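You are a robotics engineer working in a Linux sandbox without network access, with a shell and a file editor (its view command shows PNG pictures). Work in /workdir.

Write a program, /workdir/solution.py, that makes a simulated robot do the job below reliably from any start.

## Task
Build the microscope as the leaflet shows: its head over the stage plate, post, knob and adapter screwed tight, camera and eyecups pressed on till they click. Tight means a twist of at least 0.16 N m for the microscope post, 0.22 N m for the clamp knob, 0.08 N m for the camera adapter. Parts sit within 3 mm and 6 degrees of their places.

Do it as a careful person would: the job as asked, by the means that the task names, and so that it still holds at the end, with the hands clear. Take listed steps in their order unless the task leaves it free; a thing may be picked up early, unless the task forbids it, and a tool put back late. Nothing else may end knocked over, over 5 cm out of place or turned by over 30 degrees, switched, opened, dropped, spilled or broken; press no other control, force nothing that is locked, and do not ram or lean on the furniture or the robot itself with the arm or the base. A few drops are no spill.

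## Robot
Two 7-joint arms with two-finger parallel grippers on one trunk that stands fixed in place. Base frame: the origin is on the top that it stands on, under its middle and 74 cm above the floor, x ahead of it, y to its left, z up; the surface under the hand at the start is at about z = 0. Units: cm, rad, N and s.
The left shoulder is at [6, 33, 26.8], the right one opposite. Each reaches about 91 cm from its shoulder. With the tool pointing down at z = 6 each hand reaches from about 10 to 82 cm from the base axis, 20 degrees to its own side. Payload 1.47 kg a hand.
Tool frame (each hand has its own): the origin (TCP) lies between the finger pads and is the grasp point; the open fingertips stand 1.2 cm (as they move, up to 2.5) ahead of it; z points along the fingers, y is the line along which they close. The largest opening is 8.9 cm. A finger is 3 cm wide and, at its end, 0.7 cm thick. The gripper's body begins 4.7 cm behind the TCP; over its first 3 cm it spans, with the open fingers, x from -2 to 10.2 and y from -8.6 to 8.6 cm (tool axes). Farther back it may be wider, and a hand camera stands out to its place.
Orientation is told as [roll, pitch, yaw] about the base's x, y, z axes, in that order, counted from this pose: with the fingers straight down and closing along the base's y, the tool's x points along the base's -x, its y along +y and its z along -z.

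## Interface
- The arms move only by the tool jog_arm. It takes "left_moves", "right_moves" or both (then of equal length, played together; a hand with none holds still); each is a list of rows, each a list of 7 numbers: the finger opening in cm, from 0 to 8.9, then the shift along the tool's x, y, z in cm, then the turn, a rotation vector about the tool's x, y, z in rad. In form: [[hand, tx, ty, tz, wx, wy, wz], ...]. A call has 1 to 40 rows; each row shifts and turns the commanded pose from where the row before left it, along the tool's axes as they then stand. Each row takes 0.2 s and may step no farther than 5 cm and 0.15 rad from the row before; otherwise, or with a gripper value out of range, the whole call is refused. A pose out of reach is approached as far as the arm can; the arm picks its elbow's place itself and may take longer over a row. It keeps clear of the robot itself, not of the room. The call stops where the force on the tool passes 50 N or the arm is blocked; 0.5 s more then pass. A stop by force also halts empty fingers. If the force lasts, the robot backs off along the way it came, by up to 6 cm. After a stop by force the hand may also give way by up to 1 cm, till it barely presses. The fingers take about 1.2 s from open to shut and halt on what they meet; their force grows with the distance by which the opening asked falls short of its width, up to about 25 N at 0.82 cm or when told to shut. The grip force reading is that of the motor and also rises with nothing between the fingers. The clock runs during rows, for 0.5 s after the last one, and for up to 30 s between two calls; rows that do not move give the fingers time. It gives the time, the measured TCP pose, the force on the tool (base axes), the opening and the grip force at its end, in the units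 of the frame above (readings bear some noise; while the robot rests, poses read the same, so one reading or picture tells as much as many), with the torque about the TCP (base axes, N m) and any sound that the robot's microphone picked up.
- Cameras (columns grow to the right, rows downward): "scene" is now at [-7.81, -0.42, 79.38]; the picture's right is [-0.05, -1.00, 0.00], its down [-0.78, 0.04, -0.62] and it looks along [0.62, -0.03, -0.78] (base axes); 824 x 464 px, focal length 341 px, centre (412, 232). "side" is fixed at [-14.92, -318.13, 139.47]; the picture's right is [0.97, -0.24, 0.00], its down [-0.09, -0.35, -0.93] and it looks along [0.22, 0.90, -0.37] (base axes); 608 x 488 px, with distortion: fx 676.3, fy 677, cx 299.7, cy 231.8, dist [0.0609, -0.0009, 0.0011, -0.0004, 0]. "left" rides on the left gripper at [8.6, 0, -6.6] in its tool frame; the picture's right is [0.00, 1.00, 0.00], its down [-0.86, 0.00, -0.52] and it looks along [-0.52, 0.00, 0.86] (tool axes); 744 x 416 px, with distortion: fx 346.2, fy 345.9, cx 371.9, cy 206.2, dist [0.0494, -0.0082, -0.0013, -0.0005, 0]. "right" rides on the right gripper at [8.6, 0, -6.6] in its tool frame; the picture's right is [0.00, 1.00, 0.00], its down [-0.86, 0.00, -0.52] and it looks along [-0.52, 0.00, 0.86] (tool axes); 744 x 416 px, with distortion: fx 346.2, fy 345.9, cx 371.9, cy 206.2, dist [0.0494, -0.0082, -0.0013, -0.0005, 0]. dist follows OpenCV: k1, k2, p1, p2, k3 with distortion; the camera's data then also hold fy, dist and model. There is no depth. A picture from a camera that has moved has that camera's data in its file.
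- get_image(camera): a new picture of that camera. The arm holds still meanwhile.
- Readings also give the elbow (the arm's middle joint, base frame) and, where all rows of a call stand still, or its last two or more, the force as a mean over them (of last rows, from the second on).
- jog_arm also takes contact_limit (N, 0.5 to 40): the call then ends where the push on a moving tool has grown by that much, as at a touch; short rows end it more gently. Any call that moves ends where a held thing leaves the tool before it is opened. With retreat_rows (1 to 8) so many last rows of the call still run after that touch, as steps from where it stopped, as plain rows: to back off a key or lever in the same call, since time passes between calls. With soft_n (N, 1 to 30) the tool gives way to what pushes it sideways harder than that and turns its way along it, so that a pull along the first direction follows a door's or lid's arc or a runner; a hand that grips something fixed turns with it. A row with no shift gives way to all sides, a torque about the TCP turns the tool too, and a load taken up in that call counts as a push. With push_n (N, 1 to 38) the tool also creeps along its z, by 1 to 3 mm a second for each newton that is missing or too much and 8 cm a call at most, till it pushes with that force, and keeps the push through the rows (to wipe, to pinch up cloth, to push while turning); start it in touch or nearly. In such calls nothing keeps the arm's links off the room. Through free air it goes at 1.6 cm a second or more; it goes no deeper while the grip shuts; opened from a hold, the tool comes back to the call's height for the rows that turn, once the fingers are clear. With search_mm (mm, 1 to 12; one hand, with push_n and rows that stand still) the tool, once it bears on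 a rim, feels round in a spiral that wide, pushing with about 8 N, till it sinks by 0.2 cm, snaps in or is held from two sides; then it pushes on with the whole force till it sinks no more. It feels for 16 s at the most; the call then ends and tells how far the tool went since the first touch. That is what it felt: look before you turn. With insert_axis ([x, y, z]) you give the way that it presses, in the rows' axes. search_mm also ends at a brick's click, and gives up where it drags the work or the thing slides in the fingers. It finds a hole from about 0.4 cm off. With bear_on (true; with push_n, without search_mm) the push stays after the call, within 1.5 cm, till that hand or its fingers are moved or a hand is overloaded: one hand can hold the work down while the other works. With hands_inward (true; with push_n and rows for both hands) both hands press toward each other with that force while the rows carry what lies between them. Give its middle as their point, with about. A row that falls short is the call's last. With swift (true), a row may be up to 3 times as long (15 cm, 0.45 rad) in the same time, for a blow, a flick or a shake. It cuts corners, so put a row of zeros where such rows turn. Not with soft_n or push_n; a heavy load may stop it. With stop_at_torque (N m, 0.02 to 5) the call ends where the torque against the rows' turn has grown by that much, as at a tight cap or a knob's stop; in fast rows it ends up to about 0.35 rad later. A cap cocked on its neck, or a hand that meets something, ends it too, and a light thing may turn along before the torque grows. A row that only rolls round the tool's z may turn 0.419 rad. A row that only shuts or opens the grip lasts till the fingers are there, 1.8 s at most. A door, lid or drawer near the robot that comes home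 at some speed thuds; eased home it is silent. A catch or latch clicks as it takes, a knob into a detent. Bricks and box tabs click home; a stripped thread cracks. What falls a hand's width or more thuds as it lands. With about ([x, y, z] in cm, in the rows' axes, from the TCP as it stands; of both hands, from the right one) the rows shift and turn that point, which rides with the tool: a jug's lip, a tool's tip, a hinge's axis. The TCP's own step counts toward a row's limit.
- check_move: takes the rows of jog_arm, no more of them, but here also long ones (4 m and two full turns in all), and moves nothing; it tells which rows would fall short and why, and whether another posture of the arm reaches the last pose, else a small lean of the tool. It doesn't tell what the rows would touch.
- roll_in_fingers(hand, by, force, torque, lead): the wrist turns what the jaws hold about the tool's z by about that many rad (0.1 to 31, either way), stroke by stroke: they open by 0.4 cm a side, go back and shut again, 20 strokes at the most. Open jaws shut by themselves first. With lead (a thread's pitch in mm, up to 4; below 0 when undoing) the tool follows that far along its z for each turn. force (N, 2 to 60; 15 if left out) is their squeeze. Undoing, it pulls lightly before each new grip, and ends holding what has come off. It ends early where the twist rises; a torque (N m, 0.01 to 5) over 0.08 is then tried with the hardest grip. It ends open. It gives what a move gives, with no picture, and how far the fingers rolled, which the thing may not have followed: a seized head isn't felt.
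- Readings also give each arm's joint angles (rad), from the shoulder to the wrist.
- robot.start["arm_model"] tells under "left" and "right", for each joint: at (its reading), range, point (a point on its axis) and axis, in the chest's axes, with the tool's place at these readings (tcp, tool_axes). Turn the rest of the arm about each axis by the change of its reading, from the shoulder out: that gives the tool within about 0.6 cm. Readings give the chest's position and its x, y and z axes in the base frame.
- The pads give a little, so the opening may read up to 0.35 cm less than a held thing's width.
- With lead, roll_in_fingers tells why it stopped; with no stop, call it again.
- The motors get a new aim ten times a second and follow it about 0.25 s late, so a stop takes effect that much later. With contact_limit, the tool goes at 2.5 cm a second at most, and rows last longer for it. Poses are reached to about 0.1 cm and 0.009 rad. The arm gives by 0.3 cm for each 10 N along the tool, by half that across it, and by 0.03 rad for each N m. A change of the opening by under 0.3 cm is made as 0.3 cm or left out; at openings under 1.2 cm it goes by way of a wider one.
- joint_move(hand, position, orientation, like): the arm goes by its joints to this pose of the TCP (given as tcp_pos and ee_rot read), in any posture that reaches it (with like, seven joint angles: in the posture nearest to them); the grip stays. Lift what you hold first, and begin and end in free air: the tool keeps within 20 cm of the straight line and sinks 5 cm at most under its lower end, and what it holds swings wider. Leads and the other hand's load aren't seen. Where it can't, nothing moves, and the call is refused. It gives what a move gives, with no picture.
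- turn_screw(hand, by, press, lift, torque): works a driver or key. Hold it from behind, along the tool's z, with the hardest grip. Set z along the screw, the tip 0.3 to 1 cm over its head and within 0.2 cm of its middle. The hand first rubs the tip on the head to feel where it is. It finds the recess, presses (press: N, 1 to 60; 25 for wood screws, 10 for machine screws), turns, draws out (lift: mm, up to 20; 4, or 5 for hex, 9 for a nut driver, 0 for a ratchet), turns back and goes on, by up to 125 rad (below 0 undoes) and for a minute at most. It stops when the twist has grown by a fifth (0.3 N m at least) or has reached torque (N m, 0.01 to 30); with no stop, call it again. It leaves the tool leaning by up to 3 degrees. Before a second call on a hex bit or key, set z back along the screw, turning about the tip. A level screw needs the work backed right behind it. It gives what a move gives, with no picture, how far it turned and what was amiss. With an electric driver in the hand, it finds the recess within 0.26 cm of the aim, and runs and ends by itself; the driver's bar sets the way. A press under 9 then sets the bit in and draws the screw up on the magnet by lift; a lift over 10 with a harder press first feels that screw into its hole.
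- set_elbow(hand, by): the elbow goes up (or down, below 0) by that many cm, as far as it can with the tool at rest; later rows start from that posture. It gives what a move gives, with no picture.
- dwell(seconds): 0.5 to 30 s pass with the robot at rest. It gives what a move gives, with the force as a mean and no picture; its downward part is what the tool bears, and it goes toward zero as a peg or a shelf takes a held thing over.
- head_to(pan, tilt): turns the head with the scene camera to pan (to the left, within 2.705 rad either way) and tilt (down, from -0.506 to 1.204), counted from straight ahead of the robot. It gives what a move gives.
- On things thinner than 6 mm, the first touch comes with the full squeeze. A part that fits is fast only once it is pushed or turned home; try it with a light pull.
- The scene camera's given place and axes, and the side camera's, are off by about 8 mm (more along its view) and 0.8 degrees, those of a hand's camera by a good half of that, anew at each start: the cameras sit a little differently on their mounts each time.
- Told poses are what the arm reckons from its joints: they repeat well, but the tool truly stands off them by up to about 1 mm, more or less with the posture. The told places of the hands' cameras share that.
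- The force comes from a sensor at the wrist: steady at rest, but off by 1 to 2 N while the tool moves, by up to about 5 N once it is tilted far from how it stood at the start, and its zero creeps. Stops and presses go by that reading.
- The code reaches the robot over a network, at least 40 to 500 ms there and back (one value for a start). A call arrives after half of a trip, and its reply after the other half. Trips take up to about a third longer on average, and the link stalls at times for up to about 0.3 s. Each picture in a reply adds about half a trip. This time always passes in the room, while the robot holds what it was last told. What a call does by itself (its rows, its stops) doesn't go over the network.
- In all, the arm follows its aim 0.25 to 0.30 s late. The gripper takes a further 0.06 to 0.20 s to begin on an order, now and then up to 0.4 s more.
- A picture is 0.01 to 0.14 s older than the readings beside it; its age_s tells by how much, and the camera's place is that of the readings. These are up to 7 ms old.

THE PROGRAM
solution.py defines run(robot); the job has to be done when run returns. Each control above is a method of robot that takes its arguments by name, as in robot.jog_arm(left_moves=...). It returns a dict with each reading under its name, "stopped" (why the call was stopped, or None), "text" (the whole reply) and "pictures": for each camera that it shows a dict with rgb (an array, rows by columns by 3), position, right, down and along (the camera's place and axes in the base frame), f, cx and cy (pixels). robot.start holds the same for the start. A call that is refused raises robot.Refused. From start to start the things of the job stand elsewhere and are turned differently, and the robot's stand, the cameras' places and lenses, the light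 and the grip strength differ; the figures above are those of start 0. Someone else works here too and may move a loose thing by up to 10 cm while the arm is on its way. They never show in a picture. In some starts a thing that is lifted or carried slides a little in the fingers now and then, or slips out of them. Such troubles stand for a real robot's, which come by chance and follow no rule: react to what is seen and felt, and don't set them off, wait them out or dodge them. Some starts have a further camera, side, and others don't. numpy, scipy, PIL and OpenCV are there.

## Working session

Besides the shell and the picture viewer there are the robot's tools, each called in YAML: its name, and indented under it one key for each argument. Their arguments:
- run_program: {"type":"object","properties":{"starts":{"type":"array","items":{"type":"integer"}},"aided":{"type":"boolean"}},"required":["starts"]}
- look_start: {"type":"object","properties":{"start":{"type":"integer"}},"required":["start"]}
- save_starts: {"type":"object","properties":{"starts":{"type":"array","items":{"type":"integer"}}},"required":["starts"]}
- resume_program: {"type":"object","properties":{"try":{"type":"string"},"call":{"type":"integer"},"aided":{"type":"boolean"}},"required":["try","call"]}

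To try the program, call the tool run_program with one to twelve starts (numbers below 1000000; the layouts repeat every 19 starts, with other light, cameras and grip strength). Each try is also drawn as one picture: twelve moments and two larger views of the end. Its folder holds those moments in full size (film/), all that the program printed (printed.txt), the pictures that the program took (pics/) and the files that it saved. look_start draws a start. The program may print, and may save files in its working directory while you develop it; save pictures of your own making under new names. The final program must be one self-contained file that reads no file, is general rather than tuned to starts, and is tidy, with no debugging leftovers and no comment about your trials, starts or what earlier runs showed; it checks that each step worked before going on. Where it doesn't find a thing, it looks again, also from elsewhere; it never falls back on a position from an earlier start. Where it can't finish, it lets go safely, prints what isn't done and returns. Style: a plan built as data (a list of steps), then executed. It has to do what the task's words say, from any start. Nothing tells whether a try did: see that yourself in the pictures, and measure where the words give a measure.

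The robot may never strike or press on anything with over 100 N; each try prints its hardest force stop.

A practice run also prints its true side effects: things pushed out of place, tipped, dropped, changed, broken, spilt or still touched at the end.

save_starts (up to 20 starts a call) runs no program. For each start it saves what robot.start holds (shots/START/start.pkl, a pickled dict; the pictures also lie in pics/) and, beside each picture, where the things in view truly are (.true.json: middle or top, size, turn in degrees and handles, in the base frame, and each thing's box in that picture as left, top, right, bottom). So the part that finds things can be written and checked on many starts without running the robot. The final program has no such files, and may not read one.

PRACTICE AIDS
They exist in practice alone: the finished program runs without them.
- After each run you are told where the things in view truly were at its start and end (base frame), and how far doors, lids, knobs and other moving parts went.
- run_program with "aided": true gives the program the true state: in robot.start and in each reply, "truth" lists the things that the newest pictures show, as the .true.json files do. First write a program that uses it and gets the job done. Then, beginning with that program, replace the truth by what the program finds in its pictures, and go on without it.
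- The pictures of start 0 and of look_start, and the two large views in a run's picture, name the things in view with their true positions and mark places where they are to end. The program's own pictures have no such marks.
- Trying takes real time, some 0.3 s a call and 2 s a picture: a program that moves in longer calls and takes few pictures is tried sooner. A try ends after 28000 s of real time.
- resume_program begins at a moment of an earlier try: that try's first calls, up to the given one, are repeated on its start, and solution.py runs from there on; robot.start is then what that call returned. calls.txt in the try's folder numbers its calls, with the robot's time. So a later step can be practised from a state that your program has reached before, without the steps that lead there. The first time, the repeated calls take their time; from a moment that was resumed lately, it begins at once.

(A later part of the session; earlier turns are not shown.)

```bash
cd /workdir && cat src/j_job.py
```

```text
# ---------------------------------------------------------------- doing the job

EXTRA_TORQUE = 0.1
TOLERANCE = 0.28
PUSHING_WIDTH = 2.2
TIGHT = 'rose to the torque asked for'


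class Job:
    """Carries the parts and joins them."""

    def __init__(self, robot):
        readings = dict(robot.start)
        self.hands = [Hand(robot, side, readings) for side in ('left', 'right')]
        self.bench = Bench(self.hands)
        self.lookout = Lookout(self.bench)
        self.joining = None  # the hand that has begun to join a part and has not finished

    # ---- carrying

    def come_near(self, hand, thing, T, grip, width, lead):
        """Takes a hand to where its straight way to a part's pose T begins; returns the variant of T that it chose."""
        poses = alike(thing.kind, T)
        [result] = access(self.bench, [hand], poses @ grip, width, lead, [thing])
        joints = result.shut_joints if hand.load else result.open_joints
        cost = result.cost + 0.1 * np.abs(joints - hand.joints).sum(1)
        for index in np.argsort(cost)[:4]:
            if np.isfinite(cost[index]):
                hand.loose_opening = result.opening[index]
                if not hand.load:
                    hand.set_opening(hand.loose_opening)
                if self.bench.travel(hand, joints[index]):
                    return poses[index]
        raise NoWay(f'the {hand.side} hand finds no way with the {thing.kind}')

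    def grasp(self, hand, thing, grip, views):
        """Grips a part that the views show, unless it has been moved meanwhile."""
        thing.T = self.come_near(hand, thing, thing.T, grip.T, grip.width, way_out(thing))
        view = hand.look()
        if thing.doubted and self.lookout.is_gone(thing, view):
            raise Trouble(f'the {thing.kind} is not where it was')
        self.lookout.refit(thing, [view, view, *views[-1:]])
        tool = thing.T @ grip.T
        if not hand.move(backed(tool, 3.5), stride=1.0, contact_limit=6):
            hand.move(tool, stride=0.5, contact_limit=6)
        miss = (inverse(tool) @ hand.T)[:3, 3]
        note('descent', (hand.readings['stopped'] or '')[:20], miss, hand.reading('wrist_force'))
        if np.linalg.norm(miss) < 0.5 and not (thing.doubted and self.lookout.is_gone(thing, hand.look())):
            give = GIVE.get(thing.kind, 0)
            hand.set_opening(grip.width - give if give else 0)
            note('width', hand.width, grip.width, hand.reading('wrist_force'), hand.reading('gripper_force'))
            if hand.width < 0.3 or hand.reading('gripper_force') < 0.9:
                thing.missed.append(thing.T)
            elif -0.6 - give < hand.width - grip.width < 0.6:
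                hand.load, hand.grip = thing, grip.closed.T @ pose(miss * (1, 0, 1))
                hand.load_width, hand.least_width = grip.width, hand.width - 0.6 - give
                thing.missed, thing.proven = [], True
                return
        self.back_off(hand)
        raise Trouble(f'the fingers missed the {thing.kind}')

    def lift(self, hand):
        """Lifts the gripped part clear; tells whether it came."""
        stopped = hand.move(shifted(hand.T, way_out(hand.load)), stride=0.8, contact_limit=12)
        note('lifted', stopped, hand.width, hand.reading('wrist_force'))
        if not stopped:
            hand.load.sunk = hand.load.rolled = 0.0
        return not stopped

    def check_hold(self, hand):
        """Looks at how the part sits between the fingers; returns the view."""
        view = hand.look()
        if not self.lookout.refit_load(hand, view) and hand.load.doubted:
            raise Trouble(f'the {hand.load.kind} is not seen between the fingers')
        return view

    def back_off(self, hand):
        hand.set_opening(hand.loose_opening)
        hand.move(backed(hand.T, APPROACH), stride=1.2)

    def release(self, hand, sunk=0.0):
        thing, hand.load = hand.load, None
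        thing.T, thing.sunk = hand.T @ inverse(hand.grip), sunk
        self.back_off(hand)

    def put_down(self, hand, T):
        thing = hand.load
        T = self.come_near(hand, thing, T, hand.grip, hand.load_width, LIFT * Z)
        self.lookout.refit_load(hand, hand.look())
        if not hand.move(shifted(T, 0.6 * Z) @ hand.grip, stride=1.0, contact_limit=4):
            hand.move(shifted(T, -0.3 * Z) @ hand.grip, stride=0.1, contact_limit=2.5)
        hand.press(-Z, 1.5)
        note('put down', (hand.T @ inverse(hand.grip) - T)[:3, 3], hand.reading('wrist_force'))
        self.release(hand)
        thing.T = T
        thing.stops.append(T)

    def set_aside(self, hand):
        """Puts the held part down at the handiest free place."""
        thing, taking = hand.load, np.array([[0 if other is hand else np.inf for other in self.hands]])
        thing.T = hand.T @ inverse(hand.grip)
        for leg in legs_aside(self.bench, thing, [Grip(hand.grip, hand.load_width, 0)], taking):
            with suppress(NoWay):
                return self.put_down(hand, leg.T)
        raise NoWay(f'there is no place for the {thing.kind}')

    # ---- joining

    def lower(self, hand, step, goal):
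        """Lets the held part down along the axis of its seat until it bears; tells whether it has gone in."""
        def height():
            return (inverse(goal) @ hand.T @ inverse(hand.grip))[2, 3] - step.catch

        def astray():
            return np.linalg.norm((inverse(goal) @ hand.T @ inverse(hand.grip))[:2, 3])

        axis, near = goal[:3, 2], np.clip((step.depth - step.catch) / 2, 0.25, 0.45)
        hand.move(shifted(goal, axis * (step.depth + 0.4)) @ hand.grip, stride=0.5, contact_limit=4)
        rep('above', hand, goal)
        for _ in range(2):
            deep = shifted(hand.T, -axis * (height() + step.catch))
            hand.move(deep, stride=0.2 if step.depth < 5 else 0.5, contact_limit=4, soft_n=1.5)
            for _ in range(4):
                before = height()
                hand.press(-axis, 3)
                rep('press', hand, goal)
                if not near <= height() < before - 0.05:
                    break
            if step.depth < 0.5:  # too shallow to feel whether the part bears on the rim
                hand.rub(3, 0.25)
                rep('rub', hand, goal)
                return height() < 0.6
            if height() < near:
                return height() > -1.0
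            before = height()
            sank = 'sank' in (hand.press(-axis, 8, search_mm=4) or '') or height() < before - 0.5
            rep('search', hand, goal)
            down = height() < near + 0.4 * sank
            hand.ease(-axis)
            rep('eased', hand, goal)
            if astray() > 0.4 and not hand.heard_click:  # it may have slid down the outside, tipping in the fingers
                self.lookout.refit_load(hand, hand.look())
                rep('looked', hand, goal)
                if astray() > 0.8:
                    break
            if down or hand.heard_click:
                return True
            if not sank:
                break
        return False

    def draw_out(self, hand, step):
        """Draws the held part back along the axis of its seat; tells whether it has come."""
        seat = self.bench.seat_of(step)
        rise = step.depth + 1.5 - (inverse(seat) @ hand.T @ inverse(hand.grip))[2, 3]
        return not hand.move(shifted(hand.T, rise * seat[:3, 2]), stride=0.5, contact_limit=12)

    def roll(self, hand, step, thing, by):
        """Turns a part on its thread; tells whether it has come tight."""
        torque = (step.torque + EXTRA_TORQUE) * (1 if by > 0 else 2)
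        reply = hand.call('roll_in_fingers', hand=hand.side, by=by, force=25, torque=torque,
                          lead=math.copysign(10 * step.pitch, by))
        thing.rolled += reply.get('fingers rolled', 0)
        note('roll', by, thing.rolled, reply['stopped'], hand.sounds)
        return TIGHT in (reply['stopped'] or '')

    def screw(self, hand, step, thing):
        """Turns a part until it is tight, and tells whether it is; one that binds too early is undone again."""
        due = 2 * PI * step.catch / step.pitch
        tight = any(self.roll(hand, step, thing, 31) for _ in range(3 + int(due / 15)))
        if tight and thing.rolled < 0.75 * due:
            self.roll(hand, step, thing, -min(31, abs(thing.rolled) + 2))
            return False
        return tight

    def click(self, hand, axis):
        """Presses harder and harder until a click is heard or the fingers slide; tells whether it has clicked."""
        start = hand.T
        for force in (10, 14, 17, 20, 24, 30):
            if hand.heard_click or (start - hand.T)[:3, 3] @ axis > 1.0:
                break
            hand.press(-axis, force, 5)
            note('push', force, hand.reading('wrist_force'), hand.sounds)
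        hand.ease(-axis)
        note('eased', hand.reading('wrist_force'), (start - hand.T)[:3, 3])
        return hand.heard_click

    def push_on_top(self, hand, thing):
        """Presses a part that stands in its seat with the fingertips on its top; tells whether it has clicked."""
        axis, top = thing.T[:3, 2], apply(thing.T, hull_points(thing.kind)[:, 2].max() * Z)
        hand.set_opening(PUSHING_WIDTH)
        tip = (-1.5 * np.clip(5 * axis @ hand.T[:3, 0], -1, 1), 0, fingertip(PUSHING_WIDTH))
        touching = shifted(hand.T, top - apply(hand.T, tip))
        clicked = False
        if not hand.move(shifted(touching, 1.2 * axis), stride=1.0, contact_limit=4):
            hand.move(shifted(touching, -0.5 * axis), stride=0.2, contact_limit=4)
            clicked = self.click(hand, axis)
        hand.move(shifted(touching, 2 * axis), backed(shifted(touching, 2 * axis), 4), stride=1.2)
        return clicked

    def fasten(self, hand, step, stuck):
        """Makes the part in the seat fast as the step asks, and lets go of it; it is `stuck` if it has borne a pull."""
        thing, seat = hand.load, self.bench.seat_of(step)
        if step.join == 'screw':
            fast = self.screw(hand, step, thing)
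        else:
            fast = step.join == 'set' or stuck or self.click(hand, seat[:3, 2])
        self.release(hand, step.depth)
        if not fast and step.join == 'click':
            thing.T = seat @ pose(step.catch * Z)
            fast = self.push_on_top(hand, thing)
        if not fast:
            raise Trouble(f'the {step.name} has not come fast')
        self.joining = None

    def insert(self, hand, step, T):
        """Brings the held part over the pose T in its seat and lets it down into it."""
        bench, thing, lead = self.bench, hand.load, T[:3, 2] * (step.depth + 1.5)
        T = self.come_near(hand, thing, T, hand.grip, hand.load_width, T[:3, 2] * step.lead)
        variant = inverse(bench.seat_of(step)) @ T
        self.check_hold(hand)
        hand.move(shifted(T, lead) @ hand.grip, stride=0.8, contact_limit=4)
        checkpoint(self, step.name + ' hover')
        for _ in range(2):
            view = self.check_hold(hand)
            askew = angle_between(hand.grip[:3, 2], -Z) > 0.08 or np.linalg.norm(hand.grip[:2, 3]) > 0.22
            if askew and step.join == 'screw':
                raise Trouble(f'the {step.name} is held askew')
            goal = self.lookout.sight_seat(step, view, Thing(thing.kind, view.tool @ inverse(hand.grip))) @ variant
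            hand.sounds, self.joining = '', hand
            if self.lower(hand, step, goal) or not self.draw_out(hand, step):
                return
        raise Trouble(f'the {step.name} does not go in')

    # ---- a whole step

    def free(self, hand, step):
        """Frees a hand after a trouble: it sets its part aside, or looks for it if it has lost it."""
        thing, at_seat = hand.load, hand is self.joining
        if thing is None:
            return
        hand.load, hand.opening = None, 0.0
        hand.jog(hand.still(8))
        stuck = at_seat and hand.width > 0.3 and not self.draw_out(hand, step)
        if hand.width > 0.3 and not stuck:
            hand.load, hand.least_width = thing, 0.3
            return self.set_aside(hand)
        thing.T, thing.sunk, thing.dropped = hand.T @ inverse(hand.grip), 0.0, True
        if at_seat:
            self.back_off(hand)
        else:
            hand.move(shifted(hand.T, 4 * Z), stride=1.0, contact_limit=8)
        hand.set_opening(WIDE_OPEN)
        if self.lookout.has_fallen_in(hand, thing, step):
            self.joining = hand
        else:
            self.lookout.find_again(thing, hand)

    def recover(self, step):
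        """Frees both hands; if one has failed at a seat, it looks how far the microscope has moved, and is returned."""
        bench = self.bench
        for hand in self.hands:
            self.free(hand, step)
        hand, self.joining = self.joining, None
        if hand:
            was = bench.seat_of(step)
            bench.give_way_to(hand)
            self.lookout.review(hand, bench.built[step.host])
            for thing in bench.loose(step.kind):
                if thing.sunk:
                    thing.T = bench.seat_of(step) @ inverse(was) @ thing.T
        return hand

    def carry(self, step, leg, views):
        """Takes a part along one leg of its way."""
        hand, thing = leg.hand, leg.thing
        self.bench.give_way_to(hand)
        self.grasp(hand, thing, leg.grip, views)
        hand.sounds = ''
        stuck = not self.lift(hand)
        if stuck and not (leg.in_seat and thing.sunk):
            self.release(hand, thing.sunk)
            raise Trouble(f'the {thing.kind} does not come free')
        if not stuck:
            self.check_hold(hand)
            if not leg.in_seat:
                return self.put_down(hand, leg.T)
            self.insert(hand, step, leg.T)
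        self.fasten(hand, step, stuck)

    def bring(self, step):
        """Brings a part into its seat, leg by leg, and makes it fast there; returns the last leg."""
        bench, examined, troubles = self.bench, {}, []
        things = bench.loose(step.kind)
        for _ in range(30):
            try:
                hand = self.recover(step)
                things, goal = [thing for thing in things if thing.sunk] or things, bench.seat_of(step)
                if hand and step.join == 'set' and things[0].sunk and lies_at(things[0], goal):  # it has fallen home
                    return Leg(0.0, things[0], hand)
                leg = next_leg(bench, things, goal, goal[:3, 2] * step.lead, step.join == 'screw')
                note('leg', leg.thing.kind, leg.cost, *((leg.hand.side, (GRIPS[leg.thing.kind] + [leg.grip]).index(leg.grip), leg.grip.cost, leg.T[:3, 3], leg.in_seat) if leg.hand else ()))
                if leg.cost == np.inf:
                    unsure = [thing for thing in things if all(thing is not seen for _, seen in examined)]
                    if not unsure:
                        for thing in things:
                            thing.failed.append((None, None))
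                        raise Lost('the fingers find no way to it')
                    leg = Leg(np.inf, unsure[0], bench.hand_near(unsure[0]))
                if (leg.hand, leg.thing) not in examined:
                    examined[leg.hand, leg.thing] = self.lookout.examine(leg.hand, leg.thing)
                    continue
                views, examined = examined[leg.hand, leg.thing], {}
                leg.thing.failed.append((leg.hand, leg.grip))
                self.carry(step, leg, views)
                leg.thing.failed.pop()
                if leg.T is goal:
                    return leg
                things = [leg.thing] if leg.thing in things and leg.cost > 0 else things
            except Trouble as trouble:
                note('TROUBLE', trouble, self.hands[0].readings['stopped'], [hand.sounds for hand in self.hands])
                print(f'Setback with the {step.name}: {trouble}.')
                examined, troubles = {}, [*troubles, trouble]
                if sum(isinstance(earlier, Lost) for earlier in troubles) == 3:
                    break
        raise troubles[-1] if troubles else Trouble('it needs too many new grips')

    def confirm(self, step, hand, thing):
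        """Looks at a part that has been let go in its seat; if it sits right, it joins the microscope."""
        bench = self.bench
        strength, shift, turn = self.lookout.seat_error(step, thing, self.lookout.review(hand, thing))
        if strength < SEEN:
            return False
        thing.T = bench.seat_of(step)
        if step.join == 'set':
            thing.T = thing.T @ pose(shift, spin(turn))
            if np.linalg.norm(shift) > TOLERANCE or abs(turn[2]) > 0.07 or np.linalg.norm(turn) > 0.09:
                return False
        thing.built, bench.built[step.name] = True, thing
        return True

    def install(self, step):
        for _ in range(4):
            leg = self.bring(step)
            if self.confirm(step, leg.hand, leg.thing):
                return
            note('TROUBLE not seated')
            print(f'Setback with the {step.name}: it does not sit right.')
        raise Trouble('it does not sit right')

    # ---- setting built parts straight

    @contextmanager
    def holding(self, things, axial=False):
        """Has the handiest hand hold one of some built parts, and let go of it afterwards."""
        for attempts_left in reversed(range(5)):
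            leg = leg_to_hold(self.bench, things, axial)
            if leg.cost == np.inf:
                raise NoWay(f'the fingers find no way to the {leg.thing.kind}')
            hand, thing, place = leg.hand, leg.thing, leg.thing.T
            note('hold', thing.kind, leg.cost, hand.side, GRIPS[thing.kind].index(leg.grip))
            try:
                self.bench.give_way_to(hand)
                self.grasp(hand, thing, leg.grip, [])
                break
            except Trouble as trouble:
                note('TROUBLE', trouble)
                print(f'Setback with the {thing.kind}: {trouble}.')
                thing.failed.append((hand, leg.grip))
                if not attempts_left:
                    raise
            finally:
                thing.T, hand.load = place, None
        try:
            yield hand
        finally:
            self.back_off(hand)

    @contextmanager
    def slackened(self, step):
        """Undoes the screw of a step a little, if there is one, and tightens it again afterwards."""
        screws = [self.bench.built[step.name]] if step else []
        for thing in screws:
            with self.holding(screws, axial=True) as hand:
                self.roll(hand, step, thing, -1.4)
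        try:
            yield
        finally:
            for thing in screws:
                with self.holding(screws, axial=True) as hand:
                    if not self.screw(hand, step, thing):
                        raise Trouble(f'the {step.name} has not come fast again')

    def straighten(self, step):
        bench, part = self.bench, self.bench.built[step.part]
        for attempts_left in reversed(range(4)):
            offset = apply(inverse(bench.built['base'].T) @ part.T, step.mark)[1]
            note('offset', step.name, offset)
            if abs(offset) < (step.limit if attempts_left else TOLERANCE):
                return
            if attempts_left:
                swing_by = part.T @ turned(-Z * offset / step.mark[0]) @ inverse(part.T)
                with self.slackened(step.clamp), self.holding([bench.built[name] for name in step.handles]) as hand:
                    goal = swing_by @ hand.T
                    if not hand.move(goal, stride=0.1, contact_limit=8):
                        hand.move(goal, stride=0.1, contact_limit=3)  # makes up for what the arm has given
                    note('swung', hand.readings['stopped'], hand.reading('wrist_force'))
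                    for thing in bench.riders(step.part):
                        thing.T = swing_by @ thing.T
                bench.give_way_to(hand)
                self.lookout.review(hand, part)
        raise Trouble(f'the {step.part} does not come straight')

    # ---- the plan's steps and its end

    def attempt(self, step):
        """Carries out a step of the plan; tells whether it has been done."""
        try:
            (self.install if isinstance(step, Step) else self.straighten)(step)
        except Trouble as trouble:
            print(f'Given up on the {step.name}: {trouble}.')
            return False
        return True

    def let_go(self, hand):
        """Sets a held part aside or, failing that, lowers it onto whatever is under it."""
        with suppress(Trouble):
            self.set_aside(hand)
        if hand.load:
            hand.load = None
            hand.move(shifted(hand.T, -hand.T[2, 3] * Z), stride=0.5, contact_limit=3)
            self.back_off(hand)

    def finish(self):
        """Lets go of what is still held, and takes both hands clear."""
        for hand in sorted(self.hands, key=lambda hand: hand.load is None):
            try:
                if hand.load:
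                    self.let_go(hand)
                if self.bench.things:
                    self.bench.park(hand)
            except Trouble as trouble:
                print(f'The {hand.side} hand is not clear: {trouble}.')


def run(robot):
    job, undone = Job(robot), list(PLAN)
    try:
        job.lookout.survey(robot.start['pictures']['scene'])
        for step in PLAN:
            checkpoint(job, step.name)
            if job.attempt(step):
                undone.remove(step)
            elif isinstance(step, Step):
                break
    except Trouble as trouble:
        print(f'Stopped: {trouble}.')
    finally:
        job.finish()
        print(f'Not done: {", ".join(step.name for step in undone)}.' if undone else 'The microscope is built.')
```

```bash
cd /workdir && cat src/d_arms.py
```

```text
# ---------------------------------------------------------------- arms and hands

CAMERA_MOUNT = pose((8.6, 0, -6.6), np.array([[0, 1, 0], [-0.8556, 0, -0.5176], [-0.5176, 0, 0.8556]]).T)
WIDE_OPEN = 8.9
ARM_ROOM = 1.0


class Trouble(Exception):
    """A move or a check did not come out as it should."""


class NoWay(Trouble):
    """A hand can't get where it should."""


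class Lost(Trouble):
    """A part is nowhere to be seen, or lies where no hand can take it."""


def fingertip(opening):
    """How far the fingertips stand ahead of the TCP; they swing on links 5.5 cm long."""
    return math.sqrt(5.5 ** 2 - (opening / 2 - 0.893) ** 2) - 3.0


def finger_solids(opening):
    """What the fingers hide from their own camera, in the tool's frame."""
    tip, half = fingertip(opening), opening / 2
    return [block('black', (-1.55, 1.55), sorted((s * (half - 0.03), s * (half + thick))), (tip - back, tip - front))
            for s in (-1, 1) for thick, front, back in ((0.75, -0.05, 1.3), (1.35, 1.2, 3.6), (3.0, 3.6, 7.0))]


def gripper_balls(opening):
    """Rows of x, y, z and radius that fill the gripper, in the tool's frame."""
    tip, half = fingertip(opening), opening / 2
    balls = [(9.1, 0, -7.9, 2.0), (6.6, 0, -10.1, 0.8), (5, 0, -11.2, 0.8), (0, 0, -6.7, 2.1), (0, 0, -17, 4.0)]
    for s in (-1, 1):
        balls += [(x, s * (half + 0.33), tip - back, 0.33)
                  for x in np.linspace(-1.2, 1.2, 5) for back in (0.3, 0.9, 1.5, 2.2, 2.9, 3.5)]
        balls += [(x, s * (half + 0.7), tip - back, 0.6) for x in (-0.8, 0, 0.8) for back in (1.8, 2.7, 3.6)]
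        balls += [(x, s * (half + 1.1), tip - back, 0.9) for x in (-0.7, 0.7) for back in (4.4, 5.8)]
        balls += [(0, s * (half + out), tip - back, 1.0) for out, back in ((2.1, 5.4), (3.1, 6.3), (4.2, 7.1))]
        balls += [(x, s * y, -5.4, 0.85) for x in (-1.2, 1.2) for y in (0.7, 2.3, 4.0)]
        balls += [(0, s * 3, -6.8, 2.2), (0, s * 2.2, -10, 3.1), (0, s * 1.5, -13.5, 3.8), (0, s * 4.2, -16.8, 1.3),
                  (-4.3, s * 0.9, -9.7, 2.3)]
    return np.array(balls)


@cache
def model_balls(kind):
    """Small balls on a model's rims and along its solids."""
    balls = []
    for s in MODELS[kind]:
        radius = min(0.4, s.half.min())
        if radius > 0.05:
            ring = s.outline(radius)[::3 if s.corner else 1]
            for z in np.linspace(-1, 1, 2 + int(s.half[2])) * (s.half[2] - radius):
                balls.append(np.c_[apply(s.T, np.c_[ring, np.full(len(ring), z)]), np.full(len(ring), radius)])
    return np.vstack(balls)


def carried(balls, poses):
    """The balls' middles for each of the poses."""
    return balls[:, :3] @ poses[:, :3, :3].transpose(0, 2, 1) + poses[:, None, :3, 3]


def clearance(solids, points, radii, enough=3.0):
    """For each row of balls, the smallest gap to any solid, or `enough` if that is less."""
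    gaps = np.full(len(points), enough)
    low, high = (points - radii[:, None]).min(1), (points + radii[:, None]).max(1)
    for solid in solids:
        middle, reach = solid.T[:3, 3], np.abs(solid.T[:3, :3]) @ solid.half
        rows = np.maximum(low - middle - reach, middle - reach - high).max(1) < np.maximum(gaps, 0)
        if rows.any():
            gaps[rows] = np.minimum(gaps[rows], (solid.distance(points[rows]) - radii).min(1))
    return gaps


class Arm:
    """The kinematics and the bulk of one arm."""

    def __init__(self, start, side):
        model = start['arm_model'][side]
        chest = pose(start['chest position'], np.array(start['chest axes']).T)
        self.at, self.limits = np.array(model['at']), np.array(model['range'])
        self.points, self.axes = apply(chest, model['point']), unit(np.array(model['axis']) @ chest[:3, :3].T)
        self.rest = chest @ pose(model['tcp'], np.array(model['tool_axes']).T)
        self.cross = np.array([np.cross(axis, np.eye(3)).T for axis in self.axes])
        P, A, down = self.points, self.axes, self.rest[:3, 2]
        upper, fore = unit(P[2] - P[1]), A[4] * np.sign(A[4] @ (P[4] - P[3]))
        shoulder_in, elbow_in, wrist_in = A[[1, 3, 5]] * (1 if side == 'right' else -1)
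        housing = [P[1] + 7.6 * shoulder_in + s * 1.9 * np.cross(A[1], upper) for s in (-1, 1)]
        # Each stretch of the arm: its link, its two ends and its radius.
        self.stretches = [(0, P[1] - 22 * Z, P[1], 6.3), (1, P[1] + 3 * shoulder_in, P[1], 5.8),
                          *((1, edge - 2 * upper, edge + 12 * upper, 4.0) for edge in housing),
                          (1, P[1] + 4 * shoulder_in + 12 * upper, P[1] + 12.5 * upper, 5.5),
                          (2, P[1] + 15 * upper, P[1] + 22 * upper, 5.3),
                          (2, P[3] + 2.5 * elbow_in, P[3] - 6 * elbow_in, 5.5),
                          (3, P[4] - 33 * fore - 5 * elbow_in, P[4] - 26 * fore, 5.5),
                          (3, P[4] - 26 * fore, P[4] - 14 * fore, 4.8),
                          (4, P[4] - 13 * fore, P[4] - 6 * fore - 5.5 * wrist_in, 4.4),
                          (4, P[4] - 6 * wrist_in, P[4] + wrist_in, 4.4), (5, P[4], P[6] - 9.7 * down, 4.5),
                          (5, P[6] - 11 * down, P[6] - 4 * down, 4.3)]
        balls = [(link, *middle, radius) for link, a, b, radius in self.stretches
                 for middle in np.linspace(a, b, 1 + math.ceil(1.3 * np.linalg.norm(b - a) / radius))]
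        self.links, self.balls = np.array(balls)[:, 0].astype(int), np.array(balls)[:, 1:]

    def frames(self, joints):
        """How each link has moved from its pose at the start, for each row of joint angles."""
        turn = (np.atleast_2d(joints) - self.at)[..., None, None]
        own = np.tile(np.eye(4), (len(turn), 7, 1, 1))
        own[..., :3, :3] += np.sin(turn) * self.cross + (1 - np.cos(turn)) * (self.cross @ self.cross)
        own[..., :3, 3] = self.points - np.einsum('nkij,kj->nki', own[..., :3, :3], self.points)
        for k in range(1, 7):
            own[:, k] = own[:, k - 1] @ own[:, k]
        return own

    def tools(self, joints):
        return self.frames(joints)[:, 6] @ self.rest

    def bulk(self, joints):
        frames = self.frames(joints)[:, self.links]
        return np.einsum('nmij,mj->nmi', frames[..., :3, :3], self.balls[:, :3]) + frames[..., :3, 3]

    def berth(self, joints):
        """Rods around the arm and its gripper in a posture, with room to spare."""
        frames = self.frames(joints)[0]
        rods = [rod('white', -30, 5, 13.0).moved(frames[6] @ self.rest)]
        for link, a, b, radius in self.stretches:
            beyond = unit(b - a) * (radius + 1)
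            rods.append(rod('white', a - beyond, b + beyond, radius + 3.2).moved(frames[link]))
        return rods

    def solve(self, tools, seeds=None):
        """Joint angles with the elbow up for each tool pose, and whether they reach it."""
        if seeds is None:
            wrist = tools[:, :3, 3] - 22 * tools[:, :3, 2] - self.points[1]
            joints = np.tile([0, 0.3, 0, 1.6, 0, 1.2, 0], (len(tools), 1))
            joints[:, 0] = np.arctan2(wrist[:, 1], wrist[:, 0]) * np.sign(self.axes[0, 2])
            now = self.tools(joints)[:, :3, :3]
            twist = now.transpose(0, 2, 1) @ tools[:, :3, :3]
            roll = np.arctan2(twist[:, 1, 0] - twist[:, 0, 1], twist[:, 0, 0] + twist[:, 1, 1])
            joints[:, 6] = roll * np.sign(self.axes[6] @ self.rest[:3, 2])
        else:
            joints = np.array(np.broadcast_to(seeds, (len(tools), 7)))
        error, busy = np.zeros(len(tools)), np.arange(len(tools))
        for _ in range(30):
            frames = self.frames(joints[busy])
            now = frames[:, 6] @ self.rest
            axes = np.einsum('nkij,kj->nki', frames[..., :3, :3], self.axes)
            points = np.einsum('nkij,kj->nki', frames[..., :3, :3], self.points) + frames[..., :3, 3]
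            jacobian = np.concatenate([np.cross(axes, now[:, None, :3, 3] - points) / 20, axes], 2)
            jacobian[:, 2] = 0
            miss = np.c_[(tools[busy, :3, 3] - now[:, :3, 3]) / 20,
                         spin_vector(tools[busy, :3, :3] @ now[:, :3, :3].transpose(0, 2, 1))]
            normal = jacobian.transpose(0, 2, 1) @ jacobian + 1e-3 * np.eye(6)
            step = (jacobian @ np.linalg.solve(normal, miss[..., None]))[..., 0]
            joints[busy] += step / np.maximum(1, np.abs(step).max(1, keepdims=True) / 0.5)
            joints[busy, 3] = np.clip(joints[busy, 3], 0.55, 3.05)
            error[busy] = np.linalg.norm(miss, axis=1)
            busy = busy[error[busy] > 2e-4]
            if not len(busy):
                break
        if seeds is None:
            joints[:, [4, 6]] = wrapped(joints[:, [4, 6]])
        within = ((joints > self.limits[:, 0] + 0.08) & (joints < self.limits[:, 1] - 0.08)).all(1)
        return joints, within & (error < 2e-3)


class Hand:
    """One arm's gripper and camera.

    `readings` is shared by both hands and holds the robot's latest reply; `bias` shifts what this arm reckons so that
    it agrees with the other arm; `berth` is the room that the arm takes up when it is parked.
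    """

    def __init__(self, robot, side, readings):
        self.robot, self.side, self.readings = robot, side, readings
        self.arm = Arm(robot.start, side)
        self.outward = 1 if side == 'left' else -1
        self.mount, self.white = np.eye(4), np.full(3, 180.0)
        self.bias, self.correction = np.zeros(3), np.eye(4)
        self.opening, self.loose_opening = WIDE_OPEN, WIDE_OPEN
        self.load, self.grip, self.load_width, self.least_width = None, None, 0.0, 0.0
        self.sounds, self.berth = '', []

    def reading(self, name):
        return np.array(self.readings[f'{self.side}_{name}'], float)

    @property
    def joints(self):
        return self.reading('joint angles')

    @property
    def width(self):
        return float(np.clip(self.reading('grip_width'), 0, WIDE_OPEN))

    @property
    def heard_click(self):
        return 'snap' in self.sounds or 'click' in self.sounds

    @property
    def told(self):
        return pose(self.reading('tcp_pos'), Rotation.from_euler('xyz', self.reading('ee_rot')).as_matrix() @ TOOL_DOWN)

    @property
    def T(self):
        """The tool's pose in the frame that this hand's camera measures in."""
        return self.correction @ self.told

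    def call(self, control, **arguments):
        try:
            reply = getattr(self.robot, control)(**arguments)
        except self.robot.Refused as refusal:
            raise NoWay(f'{control} was refused: {refusal}') from refusal
        self.readings.update(reply)
        self.sounds += str(reply.get('heard', ''))
        return reply

    def check_load(self):
        """Shut fingers tell a loss by their width; with a gentle hold, the robot's word is needed."""
        gently_held_and_gone = self.opening > 0 and 'left the tool' in (self.readings['stopped'] or '')
        if self.load and (self.width < self.least_width or gently_held_and_gone):
            raise Trouble(f'the {self.load.kind} has slipped')

    def look(self):
        picture = self.call('get_image', camera=self.side)['pictures'][self.side]
        view = View(picture, self.mount, self.white, self.bias)
        view.tool = view.told @ inverse(CAMERA_MOUNT)
        view.screens = [s.moved(view.tool) for s in finger_solids(self.width)]
        self.correction = view.tool @ inverse(self.told)
        return view

    def rows(self, way, stride=2.5, here=None):
        """The rows of jog_arm that take the tool straight through the poses of `way`."""
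        rows, here = [], self.T if here is None else here
        for goal in way:
            distance, angle = gap(here, goal)
            count = max(1, math.ceil(max(distance / stride, angle / min(0.12, 0.1 * stride))))
            stops = [between(here, goal, k / count) for k in range(count + 1)]
            for a, b in zip(stops, stops[1:]):
                step = inverse(a) @ b
                rows.append([self.opening, *map(float, step[:3, 3]), *map(float, spin_vector(step[:3, :3]))])
            here = goal
        return rows

    def jog(self, rows, **options):
        """Plays rows; returns why they were stopped, or None."""
        for first in range(0, len(rows), 40):
            stopped = self.call('jog_arm', **{f'{self.side}_moves': rows[first:first + 40]}, **options)['stopped']
            self.check_load()
            if stopped:
                return stopped
        return None

    def move(self, *way, stride=2.5, **options):
        return self.jog(self.rows(way, stride), **options)

    def still(self, count=1):
        return [[self.opening, 0, 0, 0, 0, 0, 0]] * count

    def press(self, direction, force, rows=3, **options):
        """Creeps along a direction of the base frame until the tool pushes with the force."""
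        return self.jog(self.still(rows), push_n=force, insert_axis=(self.T[:3, :3].T @ direction).tolist(), **options)

    def ease(self, direction):
        """Takes a push back; until then the arm's aim lies deeper than the tool, which would bend its next move."""
        self.press(direction, 2, 7)

    def rub(self, force, radius):
        """Pushes down while the tool spirals out and in again, giving way to what holds it from the side."""
        way = [shifted(self.T, spin(Z * k * PI / 6) @ X * radius * math.sin(k * PI / 36)) for k in range(1, 37)]
        self.move(*way, push_n=force, insert_axis=(self.T[:3, :3].T @ -Z).tolist(), soft_n=2)

    def set_opening(self, opening):
        if abs(opening - self.opening) > 0.05:
            self.opening = float(opening)
            self.jog(self.still())

    def swing_to(self, joints, splits=3):
        """Goes by the joints to a posture; a swing that is refused is made in two halves."""
        tool = self.arm.tools(joints)[0]
        angles = Rotation.from_matrix(tool[:3, :3] @ TOOL_DOWN).as_euler('xyz')
        self.correction = pose(self.bias)
        try:
            stopped = self.call('joint_move', hand=self.side, position=tool[:3, 3].tolist(),
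                                orientation=angles.tolist(), like=[float(q) for q in joints])['stopped']
        except NoWay:
            if not splits:
                raise
            for posture in ((self.joints + joints) / 2, joints):
                self.swing_to(posture, splits - 1)
            return
        self.check_load()
        if stopped:
            raise Trouble(stopped)
```

```bash
cd /workdir && cat src/g_grips.py
```

```text
# ---------------------------------------------------------------- grips

SPREADS = (1.4, 0.8)
APPROACH = 7.0
LIFT = 5.0
REGRIP_COST, SPARE_COST = 2.5, 6.0
SLACK = 0.4  # a part may be let go this far over the ground, where the fingers come down first
GIVE = {'eyecup': 1.0}  # rubber is squeezed by only so much; crushed flat, it jumps away as it springs back
LAMP_BEAM = unit((0.63, 0, -0.77))


@dataclass(frozen=True, eq=False)
class Grip:
    """The tool's pose in a part's frame, the part's width there, and how little the grip is liked.

    `roll` is the turn about the part's own axis that the closing fingers will take out.
    """
    T: np.ndarray
    width: float
    cost: float
    roll: float = 0.0

    @property
    def closed(self):
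        return Grip(turned(-Z * self.roll) @ self.T, self.width, self.cost)

    @property
    def axial(self):
        return self.T[2, 2] < -0.999


def pinch(width, lean, corner, x, z, cost=0.0, frame=np.eye(4)):
    """The two grips, camera ahead and behind, whose fingers lean from the z axis of a frame in the part by `lean`.

    They close along the frame's y. The point of the fingertips' edge that is `corner` off its middle (above 0: the
    upper side) lies at x and z.
    """
    T = frame @ pose((x, 0, z), spin(Y * lean) @ TOOL_DOWN) @ pose((-corner, 0, -fingertip(width)))
    return [Grip(T @ turned(Z * flip), width, cost) for flip in (0, PI)]


def round_grips(width, tip, low, leans, liked=0.0):
    """Grips on a round part from straight above, tips at height `tip`, and leaning, their low corner at `low`."""
    return [pinch(width, 0, 0, 0, tip, liked)[0],
            *(grip for lean in leans
              for grip in pinch(width, lean, -1.5, max(0.25, 1.4 - 1.7 * lean), low, 0.3 + lean))]


def lamp_grips():
    """From above on the head and slanted on the foot, for the socket; the others free a lamp from a tight place."""
    grips = pinch(1.8, 0, 0, 1.9, 5.2, 1.0)
    for side in (turned(Z * PI / 2), turned(-Z * PI / 2)):
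        for lean, z in ((0.5, 2.5), (0.65, 2.8), (0.8, 3.1), (0.95, 3.3)):
            grips += pinch(1.17, lean, 1.5, -0.42, z, 1.5 * abs(lean - 0.8), side)
        for x, shallow in ((-0.42, 1.0), (-0.15, 2.0), (0.18, 4.0)):
            for lean, corner, z, cost in ((1.0, 1.5, 1.6, 1), (1.3, 1.5, 3.3, 0), (1.3, 1.5, 1.8, 1),
                                          (PI / 2, 0, 2.1, 0), (PI / 2, 0, 3.3, 0.5), (PI / 2, 0, 0.3, 1),
                                          (1.85, -1.5, 0.6, 0), (1.85, -1.5, 1.9, 0.5),
                                          (2.2, -1.5, 0.9, 0.5), (2.2, -1.5, 2.2, 1)):
                grips += pinch(1.17, lean, corner, x, z, shallow + cost, side)
        for lean, corner, z in ((1.2, 1.5, 7.0), (PI / 2, 0, 6.0), (1.95, -1.5, 5.0)):
            grips += pinch(3.35, lean, corner, -0.45, z, 4.0, pose(X * 1.42) @ side)
    for lean, z in ((0.8, 3.1), (1.1, 3.3), (1.4, 3.3)):
        grips += pinch(1.17, lean, 1.5, -0.42, z, 3.0, turned(Z * PI))
    for up in (Y, -Y):
        head = pose((1.61, 0, 6.66), np.c_[np.cross(LAMP_BEAM, up), LAMP_BEAM, up])
        for outward in (0, 0.7):
            for z, cost in ((-0.55, 3.0), (-0.3, 5.0)):
                grips += pinch(2.58, 0, 0, outward * up[1], z, cost, head)
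    return grips


def focus_arm_grips():
    """Across the focus knobs, from the collar to the block's front, across the block's top, and across the collar."""
    grips = pinch(3.8, 0, 0, 3.25, 5.05, 3.0)
    for lean in (0, -0.3, 0.3, -0.6, 0.6):
        sin, cos, cost = math.sin(lean), math.cos(lean), 2 * abs(lean)
        grips += pinch(7.26, lean, 0, 3.25 - 1.5 * sin, 3.3 - 1.5 * cos, cost)
        grips += pinch(6.82, lean, 0, -1.3 * sin, 4.3 - 1.3 * cos, 1.0 + cost, pose(X * 1.45, spin(Z * PI / 2)))
    return grips + pinch(3.94, 0, 0, -0.3, 3.0, 3.0) + pinch(3.94, -0.5, 0, 0.1, 3.3, 3.0)


GRIPS = {
    'stage plate': [pinch(5.8, 0, 0, 0, 0.38)[0], pinch(5.8, 0, 0, 0, 0.52, 5.0)[0],
                    *pinch(5.8, 0.2, -1.5, 1.2, 0.12, 2.0)],
    'lamp': lamp_grips(),
    'post': [pinch(2.49, 0, 0, 0, 13.6)[0],
             *(grip for lean in (0.75, 0.9, 1.05, 1.2) for deep, cost in ((1.4, 0), (1.05, 1.0))
               for grip in pinch(2.49, lean, 1.5, -deep, 10.5, cost + abs(lean - 0.9)))],
    'sleeve': [pinch(3.34, 0, 0, 0, 8.0, 1.0)[0],
               *(grip for lean in (0.65, 0.8, 1.0, 1.2)
                 for grip in pinch(3.34, lean, 0, -1.3 * math.sin(lean), 8.6 - 1.3 * math.cos(lean), lean))],
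    'focus arm': focus_arm_grips(),
    'knob': round_grips(3.56, 0.4, 0.15, (0.25, 0.5, 0.8)),
    'head': [grip for lean in (0, -0.25, -0.5) for grip in pinch(5.8, lean, 0, -0.6, 5.4, 2 * abs(lean))],
    'adapter': round_grips(3.4, 0.6, 0.3, (0.25, 0.5, 0.8)),
    'camera': round_grips(3.94, 0.7, 0.4, (0.25, 0.5, 0.8)),
    'eyepiece': round_grips(3.08, 2.1, 2.0, (0.5, 0.65, 0.8, 0.95, 1.1), 1.0),
    'eyecup': [pinch(3.44, 0, 0, 0, 0.2, 1.0)[0],
               *(grip for lean in (0.5, 0.65, 0.8, 0.95, 1.1)
                 for grip in pinch(3.44, lean, -1.5, 0, 0.15, 0.3 + lean))],
}


# Where else the fingers can close on a part: its width, a point between the pads, the way they close, and the roll.
SITES = {
    'stage plate': [(5.8, 0.4 * Z, Y, 0)],
    'lamp': [*((1.17 * (math.cos(roll) + abs(math.sin(roll))), z * Z, spin(Z * roll) @ way, roll)
               for z in (0.8, 2.6) for way in (X, Y) for roll in (-0.56, -0.28, 0, 0.28, 0.56)),
             *((1.76, (1.95, 0, 6.25), spin(LAMP_BEAM * k * PI / 6) @ Y, 0) for k in range(6))],
    'post': [(2.49, z * Z, Y, 0) for z in (5.0, 8.4, 12.0)],
    'sleeve': [(3.34, z * Z, Y, 0) for z in (3.0, 5.5, 8.0)],
    'focus arm': [(7.26, (3.25, 0, 3.3), Y, 0), (6.85, (1.45, 0, 4.0), X, 0), (6.0, (2.8, 0, 3.0), Z, 0),
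                  (3.94, (0, 0, 3.0), Y, 0), (6.78, (8.42, 0, 0.9), Y, 0)],
    'knob': [(3.56, 0.9 * Z, Y, 0)],
    'head': [*((5.8, (x, 0, z), Y, 0) for x in (-1.8, 0.3) for z in (5.3, 7.5)),
             (5.02, 2 * Z, X, 0), (5.02, 2 * Z, Y, 0),
             *((3.6, apply(BRIDGE, y * Y), BRIDGE[:3, 0], 0) for y in (-3.2, 3.2))],
    'adapter': [(3.4, 1.45 * Z, Y, 0)],
    'camera': [(3.94, 1.85 * Z, Y, 0)],
    'eyepiece': [(3.08, 3.0 * Z, Y, 0)],
    'eyecup': [(3.44, 0.74 * Z, Y, 0)],
}


def alike(kind, T):
    """The poses in which a part looks the same as at T."""
    return np.array([T @ turned(Z * yaw) for yaw in (np.arange(24) * PI / 12 if kind in ROUND else [0.0])])


def lies_at(thing, goal):
    return any(np.less(gap(T, goal), (0.3, 0.15)).all() for T in alike(thing.kind, thing.T))


def backed(tools, distance):
    return tools @ pose((0, 0, -distance))


@cache
def spare_grips(kind):
    """Grips from all sides, for a part that lies awkwardly."""
    found = []
    for width, at, closing, roll in SITES[kind]:
        grips = []
        for lean, flip, x in product(np.arange(16) * PI / 8, (0, PI), (-1, 0, 1)):
            site = pose(at, swing(Y, closing) @ spin(Y * lean) @ spin(Z * flip))
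            cost = SPARE_COST + abs(x) + 3 * abs(roll)
            grips += [Grip(site @ pose((x, 0, depth - fingertip(width))), width, cost + shallow, roll)
                      for depth, shallow in ((0.3, 3.0), (0.8, 1.0), (1.5, 0.0))]
        tools, balls = np.array([grip.T for grip in grips]), gripper_balls(width)
        room = np.min([clearance(MODELS[kind], carried(balls, backed(tools, distance)), balls[:, 3], 0.0)
                       for distance in (0, 1.5, 3)], 0)
        found += [grip for grip, free in zip(grips, room > -0.08) if free]
    return found


@dataclass
class Access:
    """For each of several tool poses: its cost, the opening to come and go with, and the postures short of it."""
    cost: np.ndarray
    opening: np.ndarray
    open_joints: np.ndarray
    shut_joints: np.ndarray


def access(bench, hands, tools, width, lead, but):
    """How each hand gets at tool poses: with open fingers along the tool, and with a part along the vector `lead`."""
    def least_room(poses, opening):
        return bench.gripper_room(np.concatenate(poses), opening, but).reshape(len(poses), -1).min(0)

    openings = np.minimum(width + np.array(SPREADS), WIDE_OPEN)
    index = np.flatnonzero(tools[:, 2, 2] < 0.1)
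    index = index[least_room([tools[index]], width) > -0.06] if len(index) else index
    opening = np.zeros(len(tools))
    results = [Access(np.full(len(tools), np.inf), opening, *np.zeros((2, len(tools), 7))) for _ in hands]
    if len(index):
        near = tools[index]
        opened = np.array([least_room([backed(near, d) for d in (0, 1, 2.2, 4, APPROACH)], o) for o in openings])
        stops = np.linspace(0 * lead, lead, 3 + int(np.linalg.norm(lead) / 2.5))
        shut = least_room([shifted(near, stop) for stop in stops], width)
        ends = np.minimum(least_room([backed(near, APPROACH)], openings[0]), least_room([shifted(near, lead)], width))
        squeeze = np.where(opened > 0.03, 1.5 * ramp(opened, 0.8, 0.03) + np.array([[0], [0.7]]), np.inf)
        tight = squeeze.min(0) + 2 * ramp(shut, 0.1, -0.06) + ramp(ends, 2, 0.7)
        opening[index] = openings[squeeze.argmin(0)]
        free = np.isfinite(tight) & (shut > -0.06) & (ends > 0.7)
        index, tight = index[free], tight[free]
    for hand, result in zip(hands, results) if len(index) else ():
        joints, cost = bench.postures(hand, tools[index])
        result.open_joints[index], open_cost = bench.postures(hand, backed(tools[index], APPROACH), joints)
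        result.shut_joints[index], shut_cost = bench.postures(hand, shifted(tools[index], lead), joints)
        result.cost[index] = tight + np.max([cost, open_cost, shut_cost], 0)
    return results


def grip_costs(bench, kind, poses, lead, grips, but):
    """The cost of holding a part at each of the poses, as an array over grips, hands and poses."""
    variants = np.concatenate([alike(kind, T) for T in poses])
    costs, widths = np.zeros((len(grips), 2, len(poses))), np.array([grip.width for grip in grips])
    for width in np.unique(widths):
        same = np.flatnonzero(widths == width)
        results = access(bench, bench.hands, np.concatenate([variants @ grips[i].T for i in same]), width, lead, but)
        for h, result in enumerate(results):
            costs[same, h] = result.cost.reshape(len(same), len(poses), -1).min(-1)
    return costs + np.array([grip.cost / 2 for grip in grips])[:, None, None]


def free_poses(bench, thing, rest, spot_count=12):
    """Poses on level ground, with room around them, at which a part can be put down; and how cramped each is."""
    kind, mat, base = thing.kind, bench.one('mat'), bench.one('base')
    solids = bench.solids([thing, mat, base]) + base.solids()[1:]
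    spots = apply(mat.T, [(x, y, 0) for x in np.arange(-16.5, 13, 1.5) for y in np.arange(-45, 46, 1.5)])[:, :2]
    around = spots[:, None] + 2.9 * np.array([(1, 1), (1, -1), (-1, 1), (-1, -1)])
    spots = np.c_[spots, bench.ground(spots)][np.ptp(bench.ground(around), axis=1) == 0]
    room = clearance(solids, (spots + 0.3 * Z)[:, None], np.zeros(1), 9.0)
    worth, poses = np.where(room > 3, room - 0.08 * np.linalg.norm(spots[:, :2] - (50, 0), axis=1), -np.inf), []
    for stop in thing.stops[1:]:  # a part that keeps being put down is tried elsewhere
        worth[np.linalg.norm(spots - Thing(kind, stop).middle(), axis=1) < 5] = -np.inf
    while spot_count and np.isfinite(worth).any():
        spot, spot_count = spots[worth.argmax()], spot_count - 1
        worth[np.linalg.norm(spots - spot, axis=1) < 6] = -np.inf
        poses += [pose(spot) @ turned(Z * yaw) @ rest
                  for yaw in ([0.0] if kind in ROUND and abs(rest[2, 2]) > 0.99 else np.arange(12) * PI / 6)]
    poses, balls = np.reshape(poses, (-1, 4, 4)), model_balls(kind)
    footprints = carried(balls, poses)[..., :2]
    heights = np.concatenate([bench.ground(footprints + 0.9 * np.array(d)) for d in ((1, 1), (-1, -1))], 1)
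    room = clearance(solids, carried(balls, poses), balls[:, 3], 5.0)
    fits = (np.ptp(heights, axis=1) == 0) & (room > 0.9)
    return poses[fits], 2 * ramp(room[fits], 5, 0.9)


@dataclass
class Leg:
    """A leg of a part's way: the hand and grip that take it, and the pose that it is brought to, in a seat or free."""
    cost: float
    thing: Thing
    hand: Hand = None
    grip: Grip = None
    T: np.ndarray = None
    in_seat: bool = False


def way_out(thing):
    """The straight way on which a part is lifted from where it is."""
    return thing.T[:3, 2] * (thing.sunk + 1.5) if thing.sunk else LIFT * Z


def taking_costs(bench, thing, but=(), spare=False):
    """The cost of taking a part from where it is, as an array over its usual or its spare grips, and hands."""
    grips = spare_grips(thing.kind) if spare else GRIPS[thing.kind]
    failures = np.array([[thing.failed.count((hand, grip)) for hand in bench.hands] for grip in grips])
    return grip_costs(bench, thing.kind, [thing.T], way_out(thing), grips, [thing, *but])[..., 0] + failures ** 2


def best_leg(bench, thing, costs, poses, seat_count):
    """The leg of least cost, from an array over the usual grips, hands and poses; the first poses are in the seat."""
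    grip, hand, index = np.unravel_index(costs.argmin(), costs.shape)
    return Leg(costs.min(), thing, bench.hands[hand], GRIPS[thing.kind][grip], poses[index], index < seat_count)


def fit_for(kind, rest, grips, taking):
    """The indices of the few grips with which each hand can best both take a part and put it down at a rest."""
    tools = alike(kind, rest) @ np.array([grip.closed.T for grip in grips])[:, None]

    def stays_clear(index):
        balls = gripper_balls(grips[index].width + SPREADS[-1])
        return (carried(balls, tools[index])[..., 2] - balls[:, 3]).min(1).max() > 0

    return sorted({index for costs in taking.T + 12 * ramp(tools[..., 2, 2].min(1), -0.7, 0)
                   for index in islice(filter(stays_clear, np.argsort(costs)[:np.isfinite(costs).sum()]), 4)})


def legs_aside(bench, thing, grips, taking):
    """Legs that put a part down at a free place, lying as usefully as the grips allow; the best first."""
    for rest in useful_rests(thing):
        rest = shifted(rest, SLACK * Z)
        used = fit_for(thing.kind, rest, grips, taking)
        poses, cramped = free_poses(bench, thing, rest) if used else ((), ())
        if len(poses):
            there = grip_costs(bench, thing.kind, poses, LIFT * Z, [grips[i].closed for i in used], [thing])
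            costs = taking[used, :, None] + there + cramped + REGRIP_COST
            for i, hand, index in zip(*np.unravel_index(np.argsort(costs, None)[:8], costs.shape)):
                if np.isfinite(costs[i, hand, index]):
                    yield Leg(costs[i, hand, index], thing, bench.hands[hand], grips[used[i]], poses[index])


def leg_aside(bench, thing, spare=False):
    grips = spare_grips(thing.kind) if spare else GRIPS[thing.kind]
    return next(legs_aside(bench, thing, grips, taking_costs(bench, thing, spare=spare)), Leg(np.inf, thing))


def leg_to_a_stop(bench, thing, leaving, seat_stops):
    """The first leg of the best way to the seat on which a part is put down for new grips.

    `leaving` holds the cost of each usual grip and hand at the seat.
    """
    grips, taking, rest = GRIPS[thing.kind], taking_costs(bench, thing), useful_rests(thing)[0]
    poses, cramped = free_poses(bench, thing, rest)
    poses, cramped = [*seat_stops, *poses], np.r_[np.ones(len(seat_stops)), cramped] + REGRIP_COST
    if not np.isfinite(taking).any() or not poses:
        return Leg(np.inf, thing)
    liked = [i for i, grip in enumerate(grips) if grip.cost <= 1 and grip.T[2, 2] < -0.5]
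    used = sorted({*fit_for(thing.kind, rest, grips, taking), *liked})
    there = np.full((*taking.shape, len(poses)), np.inf)
    there[used] = grip_costs(bench, thing.kind, poses, LIFT * Z, [grips[i] for i in used], [thing])
    exits = leaving
    for _ in range(3):
        onward = there + cramped + (there + exits[..., None]).min((0, 1))
        exits = np.minimum(leaving, onward.min(-1))
    return best_leg(bench, thing, taking[..., None] + onward, poses, len(seat_stops))


def leg_to_hold(bench, things, axial):
    """The best hand and grip for holding one of the things where it is."""
    legs = []
    for thing in things:
        costs = taking_costs(bench, thing)
        costs[[axial and not grip.axial for grip in GRIPS[thing.kind]]] = np.inf
        legs.append(best_leg(bench, thing, costs[..., None], [thing.T], 1))
    return min(legs, key=lambda leg: leg.cost)


def leg_to_make_room(bench, things, spare=False):
    """The best leg that moves a loose part out of the fingers' way to the things; its cost is net of the gain."""
    hindered = min(20.0, *(taking_costs(bench, thing, spare=spare).min() for thing in things))
    legs = [Leg(np.inf, things[0])]
    for thing in things if hindered > 5 else ():
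        for other in bench.loose():
            if other is not thing and np.linalg.norm(other.middle() - thing.middle()) < 17:
                gain = hindered - taking_costs(bench, thing, [other], spare).min()
                if gain > 3:
                    legs.append(leg_aside(bench, other))
                    legs[-1].cost -= gain + REGRIP_COST
    return min(legs, key=lambda leg: leg.cost)


def next_leg(bench, things, goal, lead, axial):
    """The next leg in bringing one of the things to a seat; with `axial`, the last grip must lie along its axis.

    The more awkward the plain ways are, the more kinds of way are weighed.
    """
    def best():
        return min(legs, key=lambda leg: leg.cost)

    kind = things[0].kind
    leaving = grip_costs(bench, kind, [goal], lead, GRIPS[kind], things)[..., 0]
    leaving[[axial and not grip.axial for grip in GRIPS[kind]]] = np.inf
    legs = [best_leg(bench, thing, (taking_costs(bench, thing) + leaving)[..., None], [goal], 1) for thing in things]
    if best().cost > 7:
        clearing = leg_to_make_room(bench, things)
        if clearing.cost < 0:
            return clearing
        seat_stops = [goal @ turned(Z * k * PI / 2) for k in (1, 2, 3) if kind == 'lamp']
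        legs += [leg_to_a_stop(bench, thing, leaving, seat_stops) for thing in things]
    if best().cost > 18 and np.isfinite(leaving).any():
        legs += [leg_aside(bench, thing, spare=True) for thing in things]
        for leg in legs[-len(things):]:
            leg.cost += leaving.min() + 2 * REGRIP_COST
    return best() if best().cost < np.inf else leg_to_make_room(bench, things, spare=True)
```

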